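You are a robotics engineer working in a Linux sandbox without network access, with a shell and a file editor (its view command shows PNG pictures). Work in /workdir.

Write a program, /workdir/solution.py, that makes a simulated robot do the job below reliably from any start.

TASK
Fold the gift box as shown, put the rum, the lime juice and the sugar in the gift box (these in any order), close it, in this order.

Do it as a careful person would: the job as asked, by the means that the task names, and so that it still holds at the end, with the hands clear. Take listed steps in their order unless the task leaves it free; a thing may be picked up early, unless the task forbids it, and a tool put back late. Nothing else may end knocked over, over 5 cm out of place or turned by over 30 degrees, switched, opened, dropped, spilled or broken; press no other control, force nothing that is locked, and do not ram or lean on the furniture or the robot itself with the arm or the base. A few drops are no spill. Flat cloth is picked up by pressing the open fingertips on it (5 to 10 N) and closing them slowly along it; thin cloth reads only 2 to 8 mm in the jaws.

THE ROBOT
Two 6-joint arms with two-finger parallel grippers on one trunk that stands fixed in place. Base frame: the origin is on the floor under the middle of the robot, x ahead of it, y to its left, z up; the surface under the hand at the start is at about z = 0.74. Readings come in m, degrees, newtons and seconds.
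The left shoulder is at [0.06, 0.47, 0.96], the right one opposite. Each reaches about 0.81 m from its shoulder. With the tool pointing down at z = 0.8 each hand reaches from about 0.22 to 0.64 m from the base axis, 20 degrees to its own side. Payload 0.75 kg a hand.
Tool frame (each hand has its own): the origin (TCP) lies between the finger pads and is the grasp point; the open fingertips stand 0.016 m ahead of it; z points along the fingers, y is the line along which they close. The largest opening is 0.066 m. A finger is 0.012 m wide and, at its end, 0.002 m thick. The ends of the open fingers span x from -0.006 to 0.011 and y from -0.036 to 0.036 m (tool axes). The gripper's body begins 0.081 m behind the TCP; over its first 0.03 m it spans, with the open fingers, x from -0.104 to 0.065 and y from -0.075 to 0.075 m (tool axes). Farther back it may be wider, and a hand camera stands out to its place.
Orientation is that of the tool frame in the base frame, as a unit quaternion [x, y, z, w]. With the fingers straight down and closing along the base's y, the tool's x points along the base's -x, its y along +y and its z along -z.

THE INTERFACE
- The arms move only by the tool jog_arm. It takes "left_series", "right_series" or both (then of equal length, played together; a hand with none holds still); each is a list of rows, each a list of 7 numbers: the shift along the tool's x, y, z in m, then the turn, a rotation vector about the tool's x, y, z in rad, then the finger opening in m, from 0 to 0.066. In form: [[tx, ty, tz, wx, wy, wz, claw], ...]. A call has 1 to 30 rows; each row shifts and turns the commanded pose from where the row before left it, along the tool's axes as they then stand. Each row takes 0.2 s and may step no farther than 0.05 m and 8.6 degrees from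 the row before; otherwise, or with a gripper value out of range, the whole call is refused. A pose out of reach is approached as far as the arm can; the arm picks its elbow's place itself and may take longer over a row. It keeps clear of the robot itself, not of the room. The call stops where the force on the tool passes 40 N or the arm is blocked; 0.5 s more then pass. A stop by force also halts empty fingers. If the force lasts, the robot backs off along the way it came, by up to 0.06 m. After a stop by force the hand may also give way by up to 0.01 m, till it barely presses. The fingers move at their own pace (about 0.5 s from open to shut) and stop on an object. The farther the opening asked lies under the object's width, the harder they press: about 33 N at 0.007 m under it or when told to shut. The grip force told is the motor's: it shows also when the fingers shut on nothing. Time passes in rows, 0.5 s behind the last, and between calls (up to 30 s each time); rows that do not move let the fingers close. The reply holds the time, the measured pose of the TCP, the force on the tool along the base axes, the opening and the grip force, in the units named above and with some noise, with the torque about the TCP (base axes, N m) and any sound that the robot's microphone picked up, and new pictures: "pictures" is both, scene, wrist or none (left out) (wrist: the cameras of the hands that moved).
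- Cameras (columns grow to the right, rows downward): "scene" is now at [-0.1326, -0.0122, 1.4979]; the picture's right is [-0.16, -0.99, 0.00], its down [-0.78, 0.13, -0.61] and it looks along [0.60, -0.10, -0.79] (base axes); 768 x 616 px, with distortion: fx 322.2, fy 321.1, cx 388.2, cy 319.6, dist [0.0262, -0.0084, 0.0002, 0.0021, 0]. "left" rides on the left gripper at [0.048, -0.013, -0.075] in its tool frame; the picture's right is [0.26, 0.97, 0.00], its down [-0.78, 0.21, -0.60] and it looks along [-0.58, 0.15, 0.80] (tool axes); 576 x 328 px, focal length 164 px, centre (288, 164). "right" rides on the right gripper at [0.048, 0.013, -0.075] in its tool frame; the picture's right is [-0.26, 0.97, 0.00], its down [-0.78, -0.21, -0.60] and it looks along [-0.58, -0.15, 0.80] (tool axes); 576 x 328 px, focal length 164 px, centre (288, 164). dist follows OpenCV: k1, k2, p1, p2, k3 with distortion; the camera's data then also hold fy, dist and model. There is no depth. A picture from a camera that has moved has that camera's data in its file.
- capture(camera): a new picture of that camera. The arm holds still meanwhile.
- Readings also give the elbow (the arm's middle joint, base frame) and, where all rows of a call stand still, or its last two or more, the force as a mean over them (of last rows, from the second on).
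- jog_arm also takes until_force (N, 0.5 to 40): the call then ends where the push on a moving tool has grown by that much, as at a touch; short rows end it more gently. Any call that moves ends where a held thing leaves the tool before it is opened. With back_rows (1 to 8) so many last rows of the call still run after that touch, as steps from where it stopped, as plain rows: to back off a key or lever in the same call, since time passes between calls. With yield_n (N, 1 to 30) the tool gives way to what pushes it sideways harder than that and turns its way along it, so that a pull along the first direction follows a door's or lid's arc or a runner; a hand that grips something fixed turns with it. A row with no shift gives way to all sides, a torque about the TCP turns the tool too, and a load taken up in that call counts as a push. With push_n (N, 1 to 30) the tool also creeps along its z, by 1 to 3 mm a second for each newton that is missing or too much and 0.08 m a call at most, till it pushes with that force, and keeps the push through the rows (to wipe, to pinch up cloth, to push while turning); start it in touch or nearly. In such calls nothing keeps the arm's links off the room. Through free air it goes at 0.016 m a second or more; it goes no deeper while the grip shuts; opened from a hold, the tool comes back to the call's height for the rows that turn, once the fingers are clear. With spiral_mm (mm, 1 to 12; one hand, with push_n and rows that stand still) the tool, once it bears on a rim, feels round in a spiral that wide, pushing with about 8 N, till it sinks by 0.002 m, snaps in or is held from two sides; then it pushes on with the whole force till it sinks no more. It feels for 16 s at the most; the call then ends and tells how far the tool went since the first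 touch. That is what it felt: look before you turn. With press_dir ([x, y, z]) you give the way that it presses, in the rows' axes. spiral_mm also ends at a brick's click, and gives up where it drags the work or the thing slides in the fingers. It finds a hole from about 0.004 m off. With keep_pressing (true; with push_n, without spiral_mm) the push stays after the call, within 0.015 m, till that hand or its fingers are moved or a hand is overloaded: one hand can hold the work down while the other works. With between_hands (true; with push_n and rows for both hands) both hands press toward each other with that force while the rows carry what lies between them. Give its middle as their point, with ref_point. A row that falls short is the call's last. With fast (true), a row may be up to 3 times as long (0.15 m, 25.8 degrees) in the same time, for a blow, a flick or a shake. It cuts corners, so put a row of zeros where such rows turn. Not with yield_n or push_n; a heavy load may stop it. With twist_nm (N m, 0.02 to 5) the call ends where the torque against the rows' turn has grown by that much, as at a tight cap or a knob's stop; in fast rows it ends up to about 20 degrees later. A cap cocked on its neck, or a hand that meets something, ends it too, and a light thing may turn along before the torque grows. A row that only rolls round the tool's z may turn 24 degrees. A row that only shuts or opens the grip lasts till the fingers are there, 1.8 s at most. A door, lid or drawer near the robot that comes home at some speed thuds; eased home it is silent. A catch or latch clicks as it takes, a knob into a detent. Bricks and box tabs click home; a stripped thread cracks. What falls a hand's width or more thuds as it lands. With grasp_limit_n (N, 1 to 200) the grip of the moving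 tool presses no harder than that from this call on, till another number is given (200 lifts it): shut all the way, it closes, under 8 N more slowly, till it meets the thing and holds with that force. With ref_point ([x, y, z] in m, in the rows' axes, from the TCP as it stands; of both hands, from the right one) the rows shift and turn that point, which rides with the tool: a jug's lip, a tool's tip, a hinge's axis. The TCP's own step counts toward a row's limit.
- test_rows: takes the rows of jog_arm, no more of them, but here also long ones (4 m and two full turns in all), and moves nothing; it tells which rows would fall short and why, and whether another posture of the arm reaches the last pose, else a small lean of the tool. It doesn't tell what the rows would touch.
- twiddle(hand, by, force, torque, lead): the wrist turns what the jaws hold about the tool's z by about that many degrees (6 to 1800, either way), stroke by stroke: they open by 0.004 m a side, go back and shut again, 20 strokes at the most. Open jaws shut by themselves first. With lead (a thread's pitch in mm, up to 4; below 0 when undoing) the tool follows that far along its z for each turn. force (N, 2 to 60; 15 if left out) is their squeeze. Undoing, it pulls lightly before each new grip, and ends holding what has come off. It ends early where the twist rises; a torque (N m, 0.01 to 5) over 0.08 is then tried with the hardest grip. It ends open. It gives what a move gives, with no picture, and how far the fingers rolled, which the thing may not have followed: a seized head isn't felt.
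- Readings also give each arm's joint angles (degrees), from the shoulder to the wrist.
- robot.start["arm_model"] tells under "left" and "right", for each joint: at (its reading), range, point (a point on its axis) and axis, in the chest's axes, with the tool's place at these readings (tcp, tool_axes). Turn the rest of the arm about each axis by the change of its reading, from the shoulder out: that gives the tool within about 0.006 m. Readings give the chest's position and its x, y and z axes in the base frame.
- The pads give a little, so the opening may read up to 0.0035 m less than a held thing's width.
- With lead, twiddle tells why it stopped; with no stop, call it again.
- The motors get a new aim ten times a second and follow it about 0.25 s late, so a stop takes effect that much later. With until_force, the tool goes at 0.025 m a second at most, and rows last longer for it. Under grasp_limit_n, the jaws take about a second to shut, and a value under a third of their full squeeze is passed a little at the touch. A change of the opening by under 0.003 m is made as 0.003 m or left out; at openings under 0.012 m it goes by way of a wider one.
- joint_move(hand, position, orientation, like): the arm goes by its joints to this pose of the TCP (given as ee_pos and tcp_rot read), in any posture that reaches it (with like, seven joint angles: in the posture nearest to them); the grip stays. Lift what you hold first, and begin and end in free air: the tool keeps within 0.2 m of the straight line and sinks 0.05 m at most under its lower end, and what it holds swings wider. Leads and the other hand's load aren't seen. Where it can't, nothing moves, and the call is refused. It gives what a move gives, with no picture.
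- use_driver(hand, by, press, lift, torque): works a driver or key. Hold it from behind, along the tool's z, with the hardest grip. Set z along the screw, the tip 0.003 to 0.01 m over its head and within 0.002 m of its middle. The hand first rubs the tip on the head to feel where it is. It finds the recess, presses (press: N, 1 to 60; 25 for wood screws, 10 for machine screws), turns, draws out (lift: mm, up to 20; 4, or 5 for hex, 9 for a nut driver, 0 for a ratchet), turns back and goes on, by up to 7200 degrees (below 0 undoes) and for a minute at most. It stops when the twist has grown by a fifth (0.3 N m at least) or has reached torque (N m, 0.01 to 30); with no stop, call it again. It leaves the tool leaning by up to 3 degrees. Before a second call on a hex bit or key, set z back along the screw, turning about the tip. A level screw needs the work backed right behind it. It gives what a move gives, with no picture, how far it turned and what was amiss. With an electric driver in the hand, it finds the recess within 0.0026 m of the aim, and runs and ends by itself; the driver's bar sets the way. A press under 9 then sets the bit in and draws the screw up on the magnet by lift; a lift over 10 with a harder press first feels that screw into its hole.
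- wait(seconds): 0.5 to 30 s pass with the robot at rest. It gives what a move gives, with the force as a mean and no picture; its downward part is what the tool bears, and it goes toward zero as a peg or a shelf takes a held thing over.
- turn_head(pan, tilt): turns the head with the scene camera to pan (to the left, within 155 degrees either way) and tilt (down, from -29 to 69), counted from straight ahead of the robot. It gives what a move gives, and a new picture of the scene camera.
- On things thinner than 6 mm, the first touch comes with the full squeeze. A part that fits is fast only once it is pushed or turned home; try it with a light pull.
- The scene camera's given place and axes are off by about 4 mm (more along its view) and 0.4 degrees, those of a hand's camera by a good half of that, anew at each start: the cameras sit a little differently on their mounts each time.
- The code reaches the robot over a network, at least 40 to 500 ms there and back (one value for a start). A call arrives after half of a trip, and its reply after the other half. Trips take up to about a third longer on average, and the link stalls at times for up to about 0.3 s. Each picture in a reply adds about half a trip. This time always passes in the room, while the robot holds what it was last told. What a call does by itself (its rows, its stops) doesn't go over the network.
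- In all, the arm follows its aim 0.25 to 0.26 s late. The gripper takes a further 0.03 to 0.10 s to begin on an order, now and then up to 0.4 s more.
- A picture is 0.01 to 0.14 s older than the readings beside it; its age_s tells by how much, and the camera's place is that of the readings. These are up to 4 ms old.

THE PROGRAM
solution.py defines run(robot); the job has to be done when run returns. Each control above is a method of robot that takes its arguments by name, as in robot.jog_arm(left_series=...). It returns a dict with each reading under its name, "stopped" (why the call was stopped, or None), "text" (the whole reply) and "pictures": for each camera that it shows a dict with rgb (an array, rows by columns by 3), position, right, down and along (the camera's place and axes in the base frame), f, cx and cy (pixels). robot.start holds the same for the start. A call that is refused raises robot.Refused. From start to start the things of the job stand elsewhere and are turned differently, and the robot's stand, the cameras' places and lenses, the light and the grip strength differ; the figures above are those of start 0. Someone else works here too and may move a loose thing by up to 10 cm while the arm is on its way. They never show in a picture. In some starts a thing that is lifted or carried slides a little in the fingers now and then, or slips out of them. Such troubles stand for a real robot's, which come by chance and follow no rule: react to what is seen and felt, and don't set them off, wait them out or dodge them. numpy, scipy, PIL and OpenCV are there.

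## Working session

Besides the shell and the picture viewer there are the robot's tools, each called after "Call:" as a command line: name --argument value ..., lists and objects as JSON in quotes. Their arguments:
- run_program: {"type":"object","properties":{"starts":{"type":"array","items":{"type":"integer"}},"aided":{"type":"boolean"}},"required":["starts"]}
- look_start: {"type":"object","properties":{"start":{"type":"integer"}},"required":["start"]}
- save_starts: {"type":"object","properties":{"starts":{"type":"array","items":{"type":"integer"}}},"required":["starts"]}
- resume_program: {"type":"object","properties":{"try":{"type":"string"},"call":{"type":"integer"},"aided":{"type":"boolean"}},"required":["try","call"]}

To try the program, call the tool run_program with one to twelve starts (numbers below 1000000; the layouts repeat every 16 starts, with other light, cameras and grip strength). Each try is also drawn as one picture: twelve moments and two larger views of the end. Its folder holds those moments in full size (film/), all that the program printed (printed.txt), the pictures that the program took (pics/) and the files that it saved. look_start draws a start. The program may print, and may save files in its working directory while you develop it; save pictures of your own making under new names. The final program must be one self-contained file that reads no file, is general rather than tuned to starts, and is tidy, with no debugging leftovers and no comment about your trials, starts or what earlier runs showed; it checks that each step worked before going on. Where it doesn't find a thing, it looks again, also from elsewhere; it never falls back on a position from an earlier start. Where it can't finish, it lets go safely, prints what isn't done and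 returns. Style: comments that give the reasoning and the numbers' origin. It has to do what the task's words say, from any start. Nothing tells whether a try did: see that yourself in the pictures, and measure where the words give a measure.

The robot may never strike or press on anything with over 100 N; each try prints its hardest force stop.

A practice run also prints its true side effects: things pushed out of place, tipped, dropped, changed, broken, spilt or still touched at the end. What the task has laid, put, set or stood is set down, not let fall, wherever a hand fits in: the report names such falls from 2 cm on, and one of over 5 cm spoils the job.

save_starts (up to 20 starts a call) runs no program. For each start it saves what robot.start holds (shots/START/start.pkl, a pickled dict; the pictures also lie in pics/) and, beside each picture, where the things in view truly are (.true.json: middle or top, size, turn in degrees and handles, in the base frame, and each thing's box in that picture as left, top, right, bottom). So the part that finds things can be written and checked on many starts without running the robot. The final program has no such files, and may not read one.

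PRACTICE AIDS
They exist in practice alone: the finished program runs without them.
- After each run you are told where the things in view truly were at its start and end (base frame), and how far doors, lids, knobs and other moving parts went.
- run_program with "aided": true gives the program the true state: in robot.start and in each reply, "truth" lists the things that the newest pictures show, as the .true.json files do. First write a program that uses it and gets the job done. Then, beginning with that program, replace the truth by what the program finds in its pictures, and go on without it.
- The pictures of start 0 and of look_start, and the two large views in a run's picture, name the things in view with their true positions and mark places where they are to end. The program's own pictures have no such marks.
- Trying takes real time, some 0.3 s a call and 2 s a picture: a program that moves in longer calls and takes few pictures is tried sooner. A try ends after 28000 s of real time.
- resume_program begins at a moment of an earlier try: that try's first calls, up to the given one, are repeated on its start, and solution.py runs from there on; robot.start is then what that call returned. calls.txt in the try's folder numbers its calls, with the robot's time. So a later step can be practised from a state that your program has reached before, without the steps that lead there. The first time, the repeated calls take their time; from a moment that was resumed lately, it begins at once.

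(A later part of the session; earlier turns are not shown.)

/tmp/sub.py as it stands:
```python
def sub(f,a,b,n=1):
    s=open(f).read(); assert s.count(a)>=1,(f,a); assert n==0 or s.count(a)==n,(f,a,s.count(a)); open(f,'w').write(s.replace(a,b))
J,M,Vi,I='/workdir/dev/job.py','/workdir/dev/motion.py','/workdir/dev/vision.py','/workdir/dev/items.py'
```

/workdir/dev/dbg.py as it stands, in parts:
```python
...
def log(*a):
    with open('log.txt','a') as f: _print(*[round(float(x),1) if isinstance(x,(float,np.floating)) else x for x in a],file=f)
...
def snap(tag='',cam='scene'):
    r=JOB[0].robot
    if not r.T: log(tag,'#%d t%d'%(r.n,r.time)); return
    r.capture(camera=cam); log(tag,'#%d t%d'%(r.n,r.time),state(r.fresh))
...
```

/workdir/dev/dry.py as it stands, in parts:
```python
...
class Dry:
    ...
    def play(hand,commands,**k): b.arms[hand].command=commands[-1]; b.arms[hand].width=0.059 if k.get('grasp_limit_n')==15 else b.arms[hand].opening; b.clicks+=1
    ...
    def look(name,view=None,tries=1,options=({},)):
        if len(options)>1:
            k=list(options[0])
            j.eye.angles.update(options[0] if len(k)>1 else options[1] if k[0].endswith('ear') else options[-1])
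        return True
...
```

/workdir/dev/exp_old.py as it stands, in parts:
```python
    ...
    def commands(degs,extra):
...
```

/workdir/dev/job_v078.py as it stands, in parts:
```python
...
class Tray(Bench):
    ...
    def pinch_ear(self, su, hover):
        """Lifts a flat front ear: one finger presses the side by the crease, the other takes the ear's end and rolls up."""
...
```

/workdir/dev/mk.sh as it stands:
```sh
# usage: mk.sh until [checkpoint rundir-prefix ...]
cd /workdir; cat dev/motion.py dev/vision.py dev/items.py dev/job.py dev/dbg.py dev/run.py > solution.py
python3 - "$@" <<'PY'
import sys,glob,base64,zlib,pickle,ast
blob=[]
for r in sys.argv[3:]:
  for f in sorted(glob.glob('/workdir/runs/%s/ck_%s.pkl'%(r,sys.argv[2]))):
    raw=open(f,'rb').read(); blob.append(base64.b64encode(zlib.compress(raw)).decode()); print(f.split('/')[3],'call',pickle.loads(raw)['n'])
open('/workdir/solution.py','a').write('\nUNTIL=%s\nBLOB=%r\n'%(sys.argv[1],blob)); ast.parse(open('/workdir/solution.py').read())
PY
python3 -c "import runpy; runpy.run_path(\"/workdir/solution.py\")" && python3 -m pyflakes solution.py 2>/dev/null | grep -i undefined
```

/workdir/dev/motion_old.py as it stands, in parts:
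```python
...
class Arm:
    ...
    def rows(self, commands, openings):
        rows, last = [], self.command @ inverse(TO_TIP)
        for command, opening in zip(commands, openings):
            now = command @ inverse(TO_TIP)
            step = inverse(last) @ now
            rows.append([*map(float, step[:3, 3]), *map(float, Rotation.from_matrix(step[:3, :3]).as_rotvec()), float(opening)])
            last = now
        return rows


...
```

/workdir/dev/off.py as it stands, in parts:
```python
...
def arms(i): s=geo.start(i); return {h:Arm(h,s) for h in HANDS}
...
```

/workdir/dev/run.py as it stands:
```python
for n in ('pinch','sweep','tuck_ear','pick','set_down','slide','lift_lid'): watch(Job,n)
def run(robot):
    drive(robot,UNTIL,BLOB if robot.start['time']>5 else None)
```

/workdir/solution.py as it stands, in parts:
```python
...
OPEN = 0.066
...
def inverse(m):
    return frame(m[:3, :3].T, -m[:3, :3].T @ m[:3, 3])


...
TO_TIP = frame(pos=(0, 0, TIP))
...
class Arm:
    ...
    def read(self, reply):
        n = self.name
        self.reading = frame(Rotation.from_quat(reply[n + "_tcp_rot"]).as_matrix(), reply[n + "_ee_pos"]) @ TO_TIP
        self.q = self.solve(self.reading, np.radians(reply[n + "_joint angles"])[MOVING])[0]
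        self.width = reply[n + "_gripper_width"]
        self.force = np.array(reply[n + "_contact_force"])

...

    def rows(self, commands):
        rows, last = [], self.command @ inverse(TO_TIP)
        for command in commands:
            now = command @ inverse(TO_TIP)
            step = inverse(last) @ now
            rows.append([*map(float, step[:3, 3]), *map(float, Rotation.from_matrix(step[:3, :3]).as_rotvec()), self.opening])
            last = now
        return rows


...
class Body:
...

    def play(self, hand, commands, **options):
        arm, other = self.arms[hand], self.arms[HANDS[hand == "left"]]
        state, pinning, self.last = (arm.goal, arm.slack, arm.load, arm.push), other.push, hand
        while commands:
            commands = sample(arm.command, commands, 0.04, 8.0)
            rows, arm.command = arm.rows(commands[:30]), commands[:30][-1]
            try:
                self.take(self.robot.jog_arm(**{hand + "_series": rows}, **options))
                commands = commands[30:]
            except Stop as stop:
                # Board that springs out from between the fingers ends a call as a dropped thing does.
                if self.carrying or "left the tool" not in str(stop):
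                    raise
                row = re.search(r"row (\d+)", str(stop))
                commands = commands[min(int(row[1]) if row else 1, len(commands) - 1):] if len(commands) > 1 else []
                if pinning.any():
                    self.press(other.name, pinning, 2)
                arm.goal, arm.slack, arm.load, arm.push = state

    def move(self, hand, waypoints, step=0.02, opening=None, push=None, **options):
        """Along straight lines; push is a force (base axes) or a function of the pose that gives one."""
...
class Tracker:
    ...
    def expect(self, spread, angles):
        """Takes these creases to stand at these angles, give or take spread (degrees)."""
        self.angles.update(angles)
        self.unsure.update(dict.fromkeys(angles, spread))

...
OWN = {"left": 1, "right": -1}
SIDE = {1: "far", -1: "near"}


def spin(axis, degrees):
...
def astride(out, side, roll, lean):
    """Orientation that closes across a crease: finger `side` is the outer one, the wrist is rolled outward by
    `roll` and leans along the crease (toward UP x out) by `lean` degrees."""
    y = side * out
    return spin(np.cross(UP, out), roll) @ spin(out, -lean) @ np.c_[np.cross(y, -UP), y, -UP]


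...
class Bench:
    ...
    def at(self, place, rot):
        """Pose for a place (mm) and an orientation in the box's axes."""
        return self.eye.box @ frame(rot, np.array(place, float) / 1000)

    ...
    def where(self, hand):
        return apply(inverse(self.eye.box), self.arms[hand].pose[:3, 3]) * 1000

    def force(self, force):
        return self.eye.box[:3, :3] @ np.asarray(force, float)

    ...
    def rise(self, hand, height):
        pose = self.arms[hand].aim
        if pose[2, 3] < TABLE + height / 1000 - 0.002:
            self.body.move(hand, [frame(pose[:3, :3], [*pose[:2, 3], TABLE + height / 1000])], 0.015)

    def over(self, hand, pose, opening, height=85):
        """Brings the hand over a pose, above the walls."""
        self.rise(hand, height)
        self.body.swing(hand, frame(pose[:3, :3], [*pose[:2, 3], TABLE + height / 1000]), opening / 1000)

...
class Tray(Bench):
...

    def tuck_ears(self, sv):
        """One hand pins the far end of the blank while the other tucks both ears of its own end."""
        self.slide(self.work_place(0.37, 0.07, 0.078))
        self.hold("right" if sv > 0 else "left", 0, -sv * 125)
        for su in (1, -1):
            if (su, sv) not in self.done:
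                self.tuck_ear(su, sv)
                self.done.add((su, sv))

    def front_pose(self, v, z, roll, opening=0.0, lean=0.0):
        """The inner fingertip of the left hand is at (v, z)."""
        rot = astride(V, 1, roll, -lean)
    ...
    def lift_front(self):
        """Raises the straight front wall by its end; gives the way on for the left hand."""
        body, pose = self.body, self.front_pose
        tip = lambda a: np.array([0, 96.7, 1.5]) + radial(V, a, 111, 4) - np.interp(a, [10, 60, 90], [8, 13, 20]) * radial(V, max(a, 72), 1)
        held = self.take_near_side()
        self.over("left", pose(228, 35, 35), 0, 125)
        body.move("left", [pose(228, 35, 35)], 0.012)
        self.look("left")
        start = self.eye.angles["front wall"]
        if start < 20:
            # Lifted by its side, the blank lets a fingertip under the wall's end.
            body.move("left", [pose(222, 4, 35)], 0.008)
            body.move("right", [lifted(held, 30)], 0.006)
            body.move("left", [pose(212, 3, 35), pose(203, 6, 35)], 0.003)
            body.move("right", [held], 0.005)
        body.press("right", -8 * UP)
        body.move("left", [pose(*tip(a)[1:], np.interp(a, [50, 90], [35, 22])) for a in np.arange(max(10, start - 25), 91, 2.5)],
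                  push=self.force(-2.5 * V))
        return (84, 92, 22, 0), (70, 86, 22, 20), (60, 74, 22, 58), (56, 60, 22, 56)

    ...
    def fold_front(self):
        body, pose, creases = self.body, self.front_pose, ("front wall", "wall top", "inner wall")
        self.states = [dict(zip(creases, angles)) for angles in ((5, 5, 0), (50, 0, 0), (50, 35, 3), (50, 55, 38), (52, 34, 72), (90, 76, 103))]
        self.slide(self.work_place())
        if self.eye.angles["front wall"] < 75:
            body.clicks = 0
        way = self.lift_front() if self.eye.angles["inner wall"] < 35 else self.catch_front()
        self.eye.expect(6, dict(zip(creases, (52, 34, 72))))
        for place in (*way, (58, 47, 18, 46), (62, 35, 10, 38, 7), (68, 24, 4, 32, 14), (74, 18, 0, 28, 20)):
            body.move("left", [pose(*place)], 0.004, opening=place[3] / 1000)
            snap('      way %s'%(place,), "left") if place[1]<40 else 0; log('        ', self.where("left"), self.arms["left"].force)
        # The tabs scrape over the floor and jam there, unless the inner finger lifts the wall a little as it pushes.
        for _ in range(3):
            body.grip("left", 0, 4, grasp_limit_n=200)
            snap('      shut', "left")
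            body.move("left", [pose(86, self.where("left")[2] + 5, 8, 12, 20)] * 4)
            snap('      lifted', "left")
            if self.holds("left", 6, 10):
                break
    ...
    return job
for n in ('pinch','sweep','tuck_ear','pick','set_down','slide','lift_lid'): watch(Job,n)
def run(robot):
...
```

```bash
cd /workdir; python3 - <<'E'
exec(open('/tmp/sub.py').read())
sub(M,'''    def rows(self, commands):
        rows, last = [], self.command @ inverse(TO_TIP)
        for command in commands:''','''    def rows(self, commands, gradually=False):
        rows, last = [], self.command @ inverse(TO_TIP)
        first = np.clip(self.width, 0, OPEN) if gradually else self.opening
        for command, opening in zip(commands, np.linspace(first, self.opening, len(commands) + 1)[1:]):''')
sub(M,'''.as_rotvec()), self.opening])''','''.as_rotvec()), float(opening)])''')
sub(M,'def play(self, hand, commands, **options):','def play(self, hand, commands, gradually=False, **options):')
sub(M,'arm.rows(commands[:30]), commands','arm.rows(commands[:30], gradually), commands')
sub(J,'''body.move("left", [pose(*place)], 0.004, opening=place[3] / 1000)''','''body.move("left", [pose(*place)], 0.004, opening=place[3] / 1000, gradually=True, grasp_limit_n=200)''')
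sub(J,'push=self.force(-2.5 * V))\n        return (84, 92, 22, 0), (70, 86, 22, 20), (60, 74, 22, 58), (56, 60, 22, 56)','push=self.force(-1.5 * V))\n        snap("      lifted")\n        return (84, 92, 22, 0), (70, 86, 22, 22), (61, 74, 22, 54), (57, 60, 22, 52)')
sub(J,'''snap('      way %s'%(place,), "left") if place[1]<40 else 0; log''','''snap('      way %s'%(place,)); log''')
sub(J,'''    def tuck_ears(self, sv):''','''    def pinch_ear(self, su):
        """Squeezes a tucked front ear toward its side, so that it comes to rest behind the front wall's crease."""
        body, rot = self.body, astride(su * U, -su, 0, 0)
        # The outer finger stands this far outside the side's middle, and the fingers' rear edge is at v.
        pose = lambda outside, v, opening: self.at([su * (91.5 + outside - opening / 2), v + 11, 37], rot)
        way = (9, 122, 50), (9, 75, 50), (3, 58, 30), (1.5, 55, PINCH)
        self.over("left", pose(*way[0]), 50, 75)
        self.look("left")
        body.move("left", [pose(*way[0])], 0.01, grasp_limit_n=200)
        for place in (*way[1:], way[2], way[1], (9, 100, 50)):
            body.move("left", [pose(*place)] * 2, 0.004, opening=place[2] / 1000, gradually=True)
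            snap('      ear %s'%(place,)); log('        ', self.where("left"), self.arms["left"].width * 1000)
        self.rise("left", 85)
        self.eye.expect(3, {SIDE[su] + " front ear": 87})

    def tuck_ears(self, sv):''')
sub(J,'''                self.done.add((su, sv))
''','''                self.done.add((su, sv))
        for su in (-1, 1) if sv > 0 else ():
            self.pinch_ear(su)
''')
sub(J,'SIDE = {1: "far", -1: "near"}\n','SIDE = {1: "far", -1: "near"}\nPINCH = 15\n')
sub('dev/dbg.py',"'tuck_ear',","'tuck_ear','pinch_ear',")
E
python3 dev/dry.py 9 2 2>&1 | cut -c1-200 | grep front; sh dev/mk.sh 7 5 '095_start13' '095_start0' '095_start11' '095_start24' '095_start26'; echo "TRIES=2" >> solution.py
```

```text
tuck the front ears        hands 111 table 48 plate 27 -card -485 straight 75 J5 17 limit 16[tuck_ear:340/tuck_ears:365] 
fold the front wall        hands 57 table 39 plate 22 -card -467 straight 71 J5 22 limit 26 
close the box              hands 79 table 44 plate 17 -card -426 straight 66 J5 31 limit 20[take_front:193/carry:199] lid 1[close:656] 
tuck the front ears        hands 111 table 48 plate 27 -card -485 straight 75 J5 17 limit 16[tuck_ear:340/tuck_ears:365] 
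fold the front wall        hands 57 table 39 plate 44 -card -491 straight 71 J5 22 limit 22 
close the box              hands 79 table 44 plate 41 -card -450 straight 61 J5 33 limit 18[take_front:193/carry:199] lid 1[close:656] 
095_start13 call 257
095_start0 call 229
095_start11 call 207
095_start24 call 266
095_start26 call 229Traceback (most recent call last):
  File "<stdin>", line 36, in <module>
  File "<string>", line 2, in sub
AssertionError: ('dev/dbg.py', "'tuck_ear',")
```

```bash
cd /workdir; tail -3 dev/dbg.py; wc dev/dbg.py; grep -n "tuck_ear" dev/dbg.py | cut -c1-150
```

```text
    finally:
        pickle.dump(LOOKS,open('looks.pkl','wb'))
    return job
 110  510 6768 dev/dbg.py
```

```bash
cd /workdir; sed -i "s/'tuck_ear',/'tuck_ear','pinch_ear',/" dev/run.py; sh dev/mk.sh 7; echo "TRIES=2" >> solution.py
```

```text
(no output)
```

Call:
run_program --starts '[13,0,11,24]' --aided true

```text
start 13: the program ran to its end; ended at 751 s after 446 calls; force stops 0; side effects: none; picture: runs/096_start13/film.png
truly, at the start (base frame, m): gift box middle [0.405, 0.076, 0.741], turned 163.0 degrees; rum middle [0.378, 0.393, 0.751], turned 42.0 degrees; gift box inside top [0.405, 0.075, 0.743], turned 163.0 degrees; lime juice middle [0.505, -0.307, 0.75], turned 105.0 degrees; sugar middle [0.287, -0.418, 0.751], turned 164.0 degrees; gift box right side middle [0.292, 0.11, 0.741], turned to 0.0 degrees (shut 90.0, open 0.0); gift box lid middle [0.337, -0.155, 0.741], turned to 0.0 degrees (shut 90.0, open 0.0); gift box right back ear middle [0.257, -0.008, 0.741], turned to 0.0 degrees (shut 90.0, open 0.0); gift box lid flap middle [0.304, -0.264, 0.741], turned to 0.0 degrees (shut 90.0, open 0.0); gift box right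 lid wing middle [0.232, -0.128, 0.741], turned to 0.0 degrees (shut 90.0, open 0.0); gift box left lid wing middle [0.439, -0.189, 0.741], turned to 0.0 degrees (shut 90.0, open 0.0); gift box back wall middle [0.37, -0.042, 0.741], turned to -0.0 degrees (shut 90.0, open 0.0); gift box right front ear middle [0.327, 0.227, 0.741], turned to -0.0 degrees (shut 90.0, open 0.0); gift box left back ear middle [0.484, -0.075, 0.741], turned to 0.0 degrees (shut 90.0, open 0.0); gift box front wall middle [0.44, 0.195, 0.741], turned to -0.0 degrees (shut 90.0, open 0.0); gift box wall top middle [0.449, 0.223, 0.741], turned to -0.0 degrees (shut 90.0, open 0.0)
truly, at the end (base frame, m): gift box middle [0.364, 0.07, 0.741], turned -180.0 degrees; rum middle [0.375, 0.458, 0.751], turned 41.0 degrees; gift box inside top [0.364, 0.069, 0.743], turned -180.0 degrees; lime juice middle [0.54, -0.436, 0.75], turned 104.0 degrees; sugar middle [0.32, -0.463, 0.751], turned 164.0 degrees; gift box wall top middle [0.364, 0.164, 0.795], turned to 79.5 degrees (shut 90.0, open 0.0); gift box inner wall middle [0.364, 0.16, 0.77], turned to 99.6 degrees (shut 90.0, open 0.0); gift box front wall middle [0.364, 0.167, 0.768], turned to 89.6 degrees (shut 90.0, open 0.0); gift box left side middle [0.455, 0.07, 0.768], turned to 91.4 degrees (shut 90.0, open 0.0); gift box right side middle [0.272, 0.07, 0.768], turned to 88.8 degrees (shut 90.0, open 0.0); gift box left back ear middle [0.427, -0.031, 0.767], turned to 74.4 degrees (shut 90.0, open 0.0); gift box right back ear middle [0.3, -0.031, 0.769], turned to 74.2 degrees (shut 90.0, open 0.0); gift box back wall middle [0.364, -0.053, 0.741], turned to 0.0 degrees (shut 90.0, open 0.0); gift box lid flap middle [0.364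, -0.284, 0.742], turned to 0.2 degrees (shut 90.0, open 0.0); gift box lid middle [0.364, -0.171, 0.741], turned to -0.0 degrees (shut 90.0, open 0.0); gift box right lid wing middle [0.256, -0.175, 0.742], turned to 0.4 degrees (shut 90.0, open 0.0)
truly, parts that move: gift box right side turns from 90 (shut) to 0 (open) degrees: 0 at the start, 0 to 161.5 on the way, 88.8 at the end; gift box lid turns from 90 (shut) to 0 (open) degrees: 0 at the start, -0.6 to 0.1 on the way, -0 at the end; gift box right back ear turns from 90 (shut) to 0 (open) degrees: 0 at the start, -78.8 to 143.6 on the way, 74.2 at the end; gift box lid flap turns from 90 (shut) to 0 (open) degrees: 0 at the start, 0 to 0.3 on the way, 0.2 at the end; gift box right lid wing turns from 90 (shut) to 0 (open) degrees: 0 at the start, 0 to 0.4 on the way, 0.4 at the end; gift box left lid wing turns from 90 (shut) to 0 (open) degrees: 0 at the start, 0 to 0.2 on the way, 0.2 at the end; gift box back wall turns from 90 (shut) to 0 (open) degrees: -0 at the start, -1.1 to 1.7 on the way, 0 at the end; gift box right front ear turns from 90 (shut) to 0 (open) degrees: -0 at the start, -78.9 to 162.4 on the way, 89.6 at the end

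start 0: the program ran to its end; ended at 743 s after 399 calls; force stops 0; side effects: none; picture: runs/096_start0/film.png
truly, at the start (base frame, m): gift box middle [0.375, -0.069, 0.741], turned -167.0 degrees; rum middle [0.313, 0.324, 0.751], turned 140.0 degrees; gift box inside top [0.375, -0.071, 0.743], turned -167.0 degrees; lime juice middle [0.274, -0.44, 0.75], turned -178.0 degrees; sugar middle [0.512, -0.509, 0.751], turned -35.0 degrees; gift box front wall middle [0.347, 0.051, 0.741], turned to -0.0 degrees (shut 90.0, open 0.0); gift box wall top middle [0.34, 0.08, 0.741], turned to -0.0 degrees (shut 90.0, open 0.0); gift box inner wall middle [0.334, 0.108, 0.741], turned to -0.0 degrees (shut 90.0, open 0.0); gift box left front ear middle [0.462, 0.076, 0.741], turned to -0.0 degrees (shut 90.0, open 0.0); gift box right front ear middle [0.232, 0.023, 0.741], turned to -0.0 degrees (shut 90.0, open 0.0); gift box lid flap middle [0.454, -0.415, 0.741], turned to 0.0 degrees (shut 90.0, open 0.0); gift box left side middle [0.49, -0.043, 0.741], turned to 0.0 degrees (shut 90.0, open 0.0); gift box right side middle [0.259, -0.096, 0.741], turned to 0.0 degrees (shut 90.0, open 0.0); gift box right lid wing middle [0.324, -0.332, 0.741], turned to 0.0 degrees (shut 90.0, open 0.0); gift box lid middle [0.429, -0.305, 0.741], turned to 0.0 degrees (shut 90.0, open 0.0); gift box back wall middle [0.402, -0.19, 0.741], turned to -0.0 degrees (shut 90.0, open 0.0)
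truly, at the end (base frame, m): gift box middle [0.366, 0.069, 0.741], turned -179.0 degrees; rum middle [0.319, 0.441, 0.751], turned 138.0 degrees; gift box inside top [0.366, 0.067, 0.743], turned -179.0 degrees; lime juice middle [0.32, -0.517, 0.75], turned -177.0 degrees; sugar middle [0.512, -0.509, 0.751], turned -35.0 degrees; gift box wall top middle [0.365, 0.162, 0.795], turned to 80.5 degrees (shut 90.0, open 0.0); gift box inner wall middle [0.365, 0.158, 0.77], turned to 98.6 degrees (shut 90.0, open 0.0); gift box front wall middle [0.365, 0.165, 0.768], turned to 89.5 degrees (shut 90.0, open 0.0); gift box left side middle [0.457, 0.07, 0.768], turned to 90.4 degrees (shut 90.0, open 0.0); gift box right side middle [0.274, 0.068, 0.768], turned to 90.0 degrees (shut 90.0, open 0.0); gift box left back ear middle [0.43, -0.031, 0.768], turned to 75.3 degrees (shut 90.0, open 0.0); gift box right back ear middle [0.304, -0.033, 0.768], turned to 75.5 degrees (shut 90.0, open 0.0); gift box back wall middle [0.367, -0.055, 0.742], turned to 0.0 degrees (shut 90.0, open 0.0); gift box lid flap middle [0.369, -0.286, 0.742], turned to 0.2 degrees (shut 90.0, open 0.0); gift box lid middle [0.368, -0.173, 0.742], turned to -0.0 degrees (shut 90.0, open 0.0); gift box right lid wing middle [0.26, -0.177, 0.742], turned to 0.2 degrees (shut 90.0, open 0.0)
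truly, parts that move: gift box front wall turns from 90 (shut) to 0 (open) degrees: -0 at the start, -0.1 to 90.5 on the way, 89.5 at the end; gift box wall top turns from 90 (shut) to 0 (open) degrees: -0 at the start, -0 to 97.3 on the way, 80.5 at the end; gift box inner wall turns from 90 (shut) to 0 (open) degrees: -0 at the start, -0 to 110.6 on the way, 98.6 at the end; gift box left front ear turns from 90 (shut) to 0 (open) degrees: -0 at the start, -77.7 to 164.7 on the way, 89.6 at the end; gift box right front ear turns from 90 (shut) to 0 (open) degrees: -0 at the start, -78.8 to 161.1 on the way, 89.6 at the end; gift box lid flap turns from 90 (shut) to 0 (open) degrees: 0 at the start, 0 to 0.4 on the way, 0.2 at the end; gift box left side turns from 90 (shut) to 0 (open) degrees: 0 at the start, 0 to 160.9 on the way, 90.4 at the end; gift box right side turns from 90 (shut) to 0 (open) degrees: 0 at the start, 0 to 161.2 on the way, 90 at the end

start 11: the program ran to its end; ended at 737 s after 395 calls; force stops 0; side effects: none; picture: runs/096_start11/film.png
truly, at the start (base frame, m): gift box middle [0.338, 0.08, 0.741], turned 161.0 degrees; rum middle [0.363, 0.434, 0.751], turned -108.0 degrees; gift box inside top [0.337, 0.078, 0.743], turned 161.0 degrees; lime juice middle [0.547, -0.469, 0.75], turned -152.0 degrees; sugar middle [0.403, -0.423, 0.751], turned -164.0 degrees; gift box left lid wing middle [0.36, -0.187, 0.741], turned to 0.0 degrees (shut 90.0, open 0.0); gift box lid middle [0.259, -0.148, 0.741], turned to 0.0 degrees (shut 90.0, open 0.0); gift box lid flap middle [0.223, -0.255, 0.741], turned to 0.0 degrees (shut 90.0, open 0.0); gift box front wall middle [0.378, 0.197, 0.741], turned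 to -0.0 degrees (shut 90.0, open 0.0); gift box right side middle [0.226, 0.118, 0.741], turned to 0.0 degrees (shut 90.0, open 0.0); gift box left back ear middle [0.409, -0.074, 0.741], turned to 0.0 degrees (shut 90.0, open 0.0); gift box left side middle [0.449, 0.042, 0.741], turned to 0.0 degrees (shut 90.0, open 0.0); gift box back wall middle [0.298, -0.037, 0.741], turned to -0.0 degrees (shut 90.0, open 0.0); gift box wall top middle [0.387, 0.225, 0.741], turned to -0.0 degrees (shut 90.0, open 0.0); gift box right front ear middle [0.266, 0.234, 0.741], turned to -0.0 degrees (shut 90.0, open 0.0); gift box left front ear middle [0.489, 0.158, 0.741], turned to -0.0 degrees (shut 90.0, open 0.0)
truly, at the end (base frame, m): gift box middle [0.362, 0.072, 0.741], turned -179.0 degrees; rum middle [0.363, 0.434, 0.751], turned -108.0 degrees; gift box inside top [0.362, 0.071, 0.743], turned -179.0 degrees; lime juice middle [0.547, -0.469, 0.75], turned -152.0 degrees; sugar middle [0.408, -0.454, 0.751], turned -163.0 degrees; gift box wall top middle [0.361, 0.166, 0.795], turned to 81.1 degrees (shut 90.0, open 0.0); gift box inner wall middle [0.361, 0.162, 0.769], turned to 98.0 degrees (shut 90.0, open 0.0); gift box front wall middle [0.361, 0.169, 0.768], turned to 89.5 degrees (shut 90.0, open 0.0); gift box left side middle [0.453, 0.074, 0.768], turned to 90.7 degrees (shut 90.0, open 0.0); gift box right side middle [0.27, 0.071, 0.768], turned to 89.9 degrees (shut 90.0, open 0.0); gift box left back ear middle [0.426, -0.028, 0.768], turned to 74.0 degrees (shut 90.0, open 0.0); gift box right back ear middle [0.3, -0.03, 0.768], turned to 74.0 degrees (shut 90.0, open 0.0); gift box back wall middle [0.363, -0.051, 0.741], turned to 0.0 degrees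 (shut 90.0, open 0.0); gift box lid flap middle [0.366, -0.282, 0.742], turned to 0.3 degrees (shut 90.0, open 0.0); gift box lid middle [0.365, -0.169, 0.741], turned to -0.0 degrees (shut 90.0, open 0.0); gift box right lid wing middle [0.257, -0.174, 0.742], turned to 0.2 degrees (shut 90.0, open 0.0)
truly, parts that move: gift box left lid wing turns from 90 (shut) to 0 (open) degrees: 0 at the start, 0 to 0.3 on the way, 0.2 at the end; gift box lid turns from 90 (shut) to 0 (open) degrees: 0 at the start, -0.8 to 0.1 on the way, -0 at the end; gift box lid flap turns from 90 (shut) to 0 (open) degrees: 0 at the start, 0 to 0.5 on the way, 0.3 at the end; gift box front wall turns from 90 (shut) to 0 (open) degrees: -0 at the start, -0.1 to 90.5 on the way, 89.5 at the end; gift box right side turns from 90 (shut) to 0 (open) degrees: 0 at the start, 0 to 161.6 on the way, 89.9 at the end; gift box left back ear turns from 90 (shut) to 0 (open) degrees: 0 at the start, -77.6 to 143.2 on the way, 74 at the end; gift box left side turns from 90 (shut) to 0 (open) degrees: 0 at the start, 0 to 160.9 on the way, 90.7 at the end; gift box back wall turns from 90 (shut) to 0 (open) degrees: -0 at the start, -1.4 to 1.1 on the way, 0 at the end

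start 24: the program ran to its end; ended at 818 s after 445 calls; force stops 0; side effects: none; picture: runs/096_start24/film.png
truly, at the start (base frame, m): gift box middle [0.431, 0.099, 0.741], turned 146.0 degrees; rum middle [0.298, 0.509, 0.751], turned 49.0 degrees; gift box inside top [0.43, 0.097, 0.743], turned 146.0 degrees; lime juice middle [0.48, -0.233, 0.75], turned -150.0 degrees; sugar middle [0.364, -0.393, 0.751], turned -129.0 degrees; gift box lid middle [0.297, -0.102, 0.741], turned to 0.0 degrees (shut 90.0, open 0.0); gift box back wall middle [0.362, -0.004, 0.741], turned to -0.0 degrees (shut 90.0, open 0.0); gift box left lid wing middle [0.384, -0.165, 0.741], turned to 0.0 degrees (shut 90.0, open 0.0); gift box left back ear middle [0.461, -0.069, 0.741], turned to 0.0 degrees (shut 90.0, open 0.0); gift box right side middle [0.333, 0.164, 0.741], turned to 0.0 degrees (shut 90.0, open 0.0); gift box right lid wing middle [0.205, -0.045, 0.741], turned to 0.0 degrees (shut 90.0, open 0.0); gift box right front ear middle [0.401, 0.266, 0.741], turned to -0.0 degrees (shut 90.0, open 0.0); gift box lid flap middle [0.234, -0.196, 0.741], turned to 0.0 degrees (shut 90.0, open 0.0); gift box right back ear middle [0.265, 0.063, 0.741], turned to 0.0 degrees (shut 90.0, open 0.0); gift box front wall middle [0.5, 0.201, 0.741], turned to -0.0 degrees (shut 90.0, open 0.0); gift box wall top middle [0.516, 0.226, 0.741], turned to -0.0 degrees (shut 90.0, open 0.0)
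truly, at the end (base frame, m): gift box middle [0.364, 0.073, 0.741], turned -179.0 degrees; rum middle [0.298, 0.509, 0.751], turned 49.0 degrees; gift box inside top [0.364, 0.071, 0.743], turned -179.0 degrees; lime juice middle [0.527, -0.477, 0.75], turned -151.0 degrees; sugar middle [0.378, -0.457, 0.751], turned -128.0 degrees; gift box wall top middle [0.362, 0.166, 0.795], turned to 85.4 degrees (shut 90.0, open 0.0); gift box inner wall middle [0.363, 0.162, 0.769], turned to 93.8 degrees (shut 90.0, open 0.0); gift box front wall middle [0.362, 0.169, 0.768], turned to 89.5 degrees (shut 90.0, open 0.0); gift box left side middle [0.455, 0.074, 0.768], turned to 90.3 degrees (shut 90.0, open 0.0); gift box right side middle [0.272, 0.071, 0.768], turned to 89.6 degrees (shut 90.0, open 0.0); gift box left back ear middle [0.429, -0.028, 0.768], turned to 74.0 degrees (shut 90.0, open 0.0); gift box right back ear middle [0.302, -0.029, 0.768], turned to 75.6 degrees (shut 90.0, open 0.0); gift box back wall middle [0.366, -0.051, 0.741], turned to 0.0 degrees (shut 90.0, open 0.0); gift box lid flap middle [0.37, -0.282, 0.742], turned to 0.2 degrees (shut 90.0, open 0.0); gift box lid middle [0.368, -0.169, 0.741], turned to -0.0 degrees (shut 90.0, open 0.0); gift box right lid wing middle [0.26, -0.174, 0.742], turned to 0.2 degrees (shut 90.0, open 0.0)
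truly, parts that move: gift box lid turns from 90 (shut) to 0 (open) degrees: 0 at the start, -0.6 to 0.1 on the way, -0 at the end; gift box back wall turns from 90 (shut) to 0 (open) degrees: -0 at the start, -1 to 0.7 on the way, 0 at the end; gift box left lid wing turns from 90 (shut) to 0 (open) degrees: 0 at the start, 0 to 0.3 on the way, 0.2 at the end; gift box left back ear turns from 90 (shut) to 0 (open) degrees: 0 at the start, -77.8 to 142.7 on the way, 74 at the end; gift box right side turns from 90 (shut) to 0 (open) degrees: 0 at the start, 0 to 160.8 on the way, 89.6 at the end; gift box right lid wing turns from 90 (shut) to 0 (open) degrees: 0 at the start, 0 to 0.2 on the way, 0.2 at the end; gift box right front ear turns from 90 (shut) to 0 (open) degrees: -0 at the start, -77.3 to 163.4 on the way, 89.5 at the end; gift box lid flap turns from 90 (shut) to 0 (open) degrees: 0 at the start, 0 to 0.3 on the way, 0.2 at the end
```

```bash
cd /workdir; for s in 13 0 11 24; do echo "#### $s"; grep -E "after pinch_ear|^!!" runs/096_start$s/log.txt | cut -c1-120;  sed -n '/== 7/,$p' runs/096_start$s/log.txt | grep -E "lifted|way|shut|low|press|SOUND|STOP" | sed 's/ #[0-9]* t[0-9]*//; s/box([^)]*)//; s/^ *//; s/way //; s/(\([0-9]*\), \([0-9]*\),[^)]*)/\1,\2/' | cut -c1-60 | tr '\n' '|'; echo; done; sed -n '/ear (9, 75/,/after pinch_ear/p' runs/096_start0/log.txt | head -14 | cut -c1-110
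```

```text
#### 13
   after pinch_ear -1 #321 t553 
   after pinch_ear 1 #338 t575 
lifted FW82 WT11 IW6 nFE89 |84,92 FW90|70,86 WT30 IW13 nFE94 |61,74 WT50 nFE90 |57,60 FW87 WT76|58,47 WT95|62,35 WT91 IW32|STOP 410 stopped in row 3 (left hand): the held thing left t|68,24 IW56 fFE91 |STOP 414 stopped in row 2 (left hand): the held thing left t|74,18 IW60 |shut FW89 IW69 |lifted WT72 IW102 |shut WT69 IW111 |lifted |low WT77 IW104 |SOUND 438 click, click|press 9 WT80 IW100 nS89 |
#### 0
   after pinch_ear -1 #294 t560 
   after pinch_ear 1 #311 t580 
lifted FW76 WT17 IW8 fFE89 fS90 |84,92 FW87|70,86 FW90 WT28 IW13 nFE90|61,74 WT50 |57,60 FW86 WT77|58,47 FW84 WT92 IW16|62,35 FW87 WT88 IW42|68,24 FW89 WT97 IW54|74,18 IW62 |shut WT90 IW72 |lifted WT69 IW111|SOUND 391 click, click|low WT81 IW100 |
#### 11
   after pinch_ear -1 #273 t529 
   after pinch_ear 1 #290 t550 
lifted FW83 WT7 IW6 fFE89 |84,92 FW90 WT9|70,86 WT30 IW13 |61,74 WT50|57,60 WT73|58,47 FW88 WT94 IW11|62,35 WT97 IW26|STOP 362 stopped in row 3 (left hand): the held thing left t|68,24 IW45|74,18 IW53|shut WT95 IW66 |lifted WT75 IW96 |shut FW90 WT70 IW110 |lifted |low WT77 IW103 |SOUND 386 click, click|press 9 WT81 IW99|
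#### 24
   after pinch_ear -1 #329 t622 
   after pinch_ear 1 #346 t641 
lifted FW80 WT9 IW6 fFE89 nFE89 fS90 |84,92 FW90|70,86 WT26 IW13 |61,74 WT46|57,60 WT73|58,47 FW85 WT93|62,35 FW88 WT96 IW34|68,24 IW53|74,18 IW62|shut WT88 IW76 |lifted FW90 WT70 IW110|low WT79 IW102|SOUND 435 click, click|press 9 WT86 IW95 |
      ear (9, 75, 50) #282 t548 nFE114
         [-76.1  86.   36.5] 49.6
      ear (3, 58, 30) #284 t550 nFE142 nS88
         [-79.9  68.9  36.4] 29.8
      ear (1.5, 55, 15) #286 t552 nFE161
         [-86.4  66.7  34.8] 15.4
      ear (3, 58, 30) #288 t554 nFE141
         [-80.   70.2  35.6] 30.5
      ear (9, 75, 50) #290 t556 nFE113 nS85
         [-74.6  85.5  36.9] 49.7
      ear (9, 100, 50) #292 t559 nFE88
         [-76.6 110.9  36.4] 49.7
   after pinch_ear -1 #294 t560 
      ear (9, 75, 50) #299 t569 fFE116
```

```bash
cd /workdir; python3 - <<'E'
exec(open('/tmp/sub.py').read())
sub(J,'PINCH = 15\n',''); sub(J,'55, PINCH)','55, 15)')
sub(J,'''            snap('      ear %s'%(place,)); log('        ', self.where("left"), self.arms["left"].width * 1000)\n''','')
sub(J,'front ear": 87}','front ear": 88}')
E
sh dev/mk.sh 21; echo "TRIES=4" >> solution.py
```

```text
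(no output)
```

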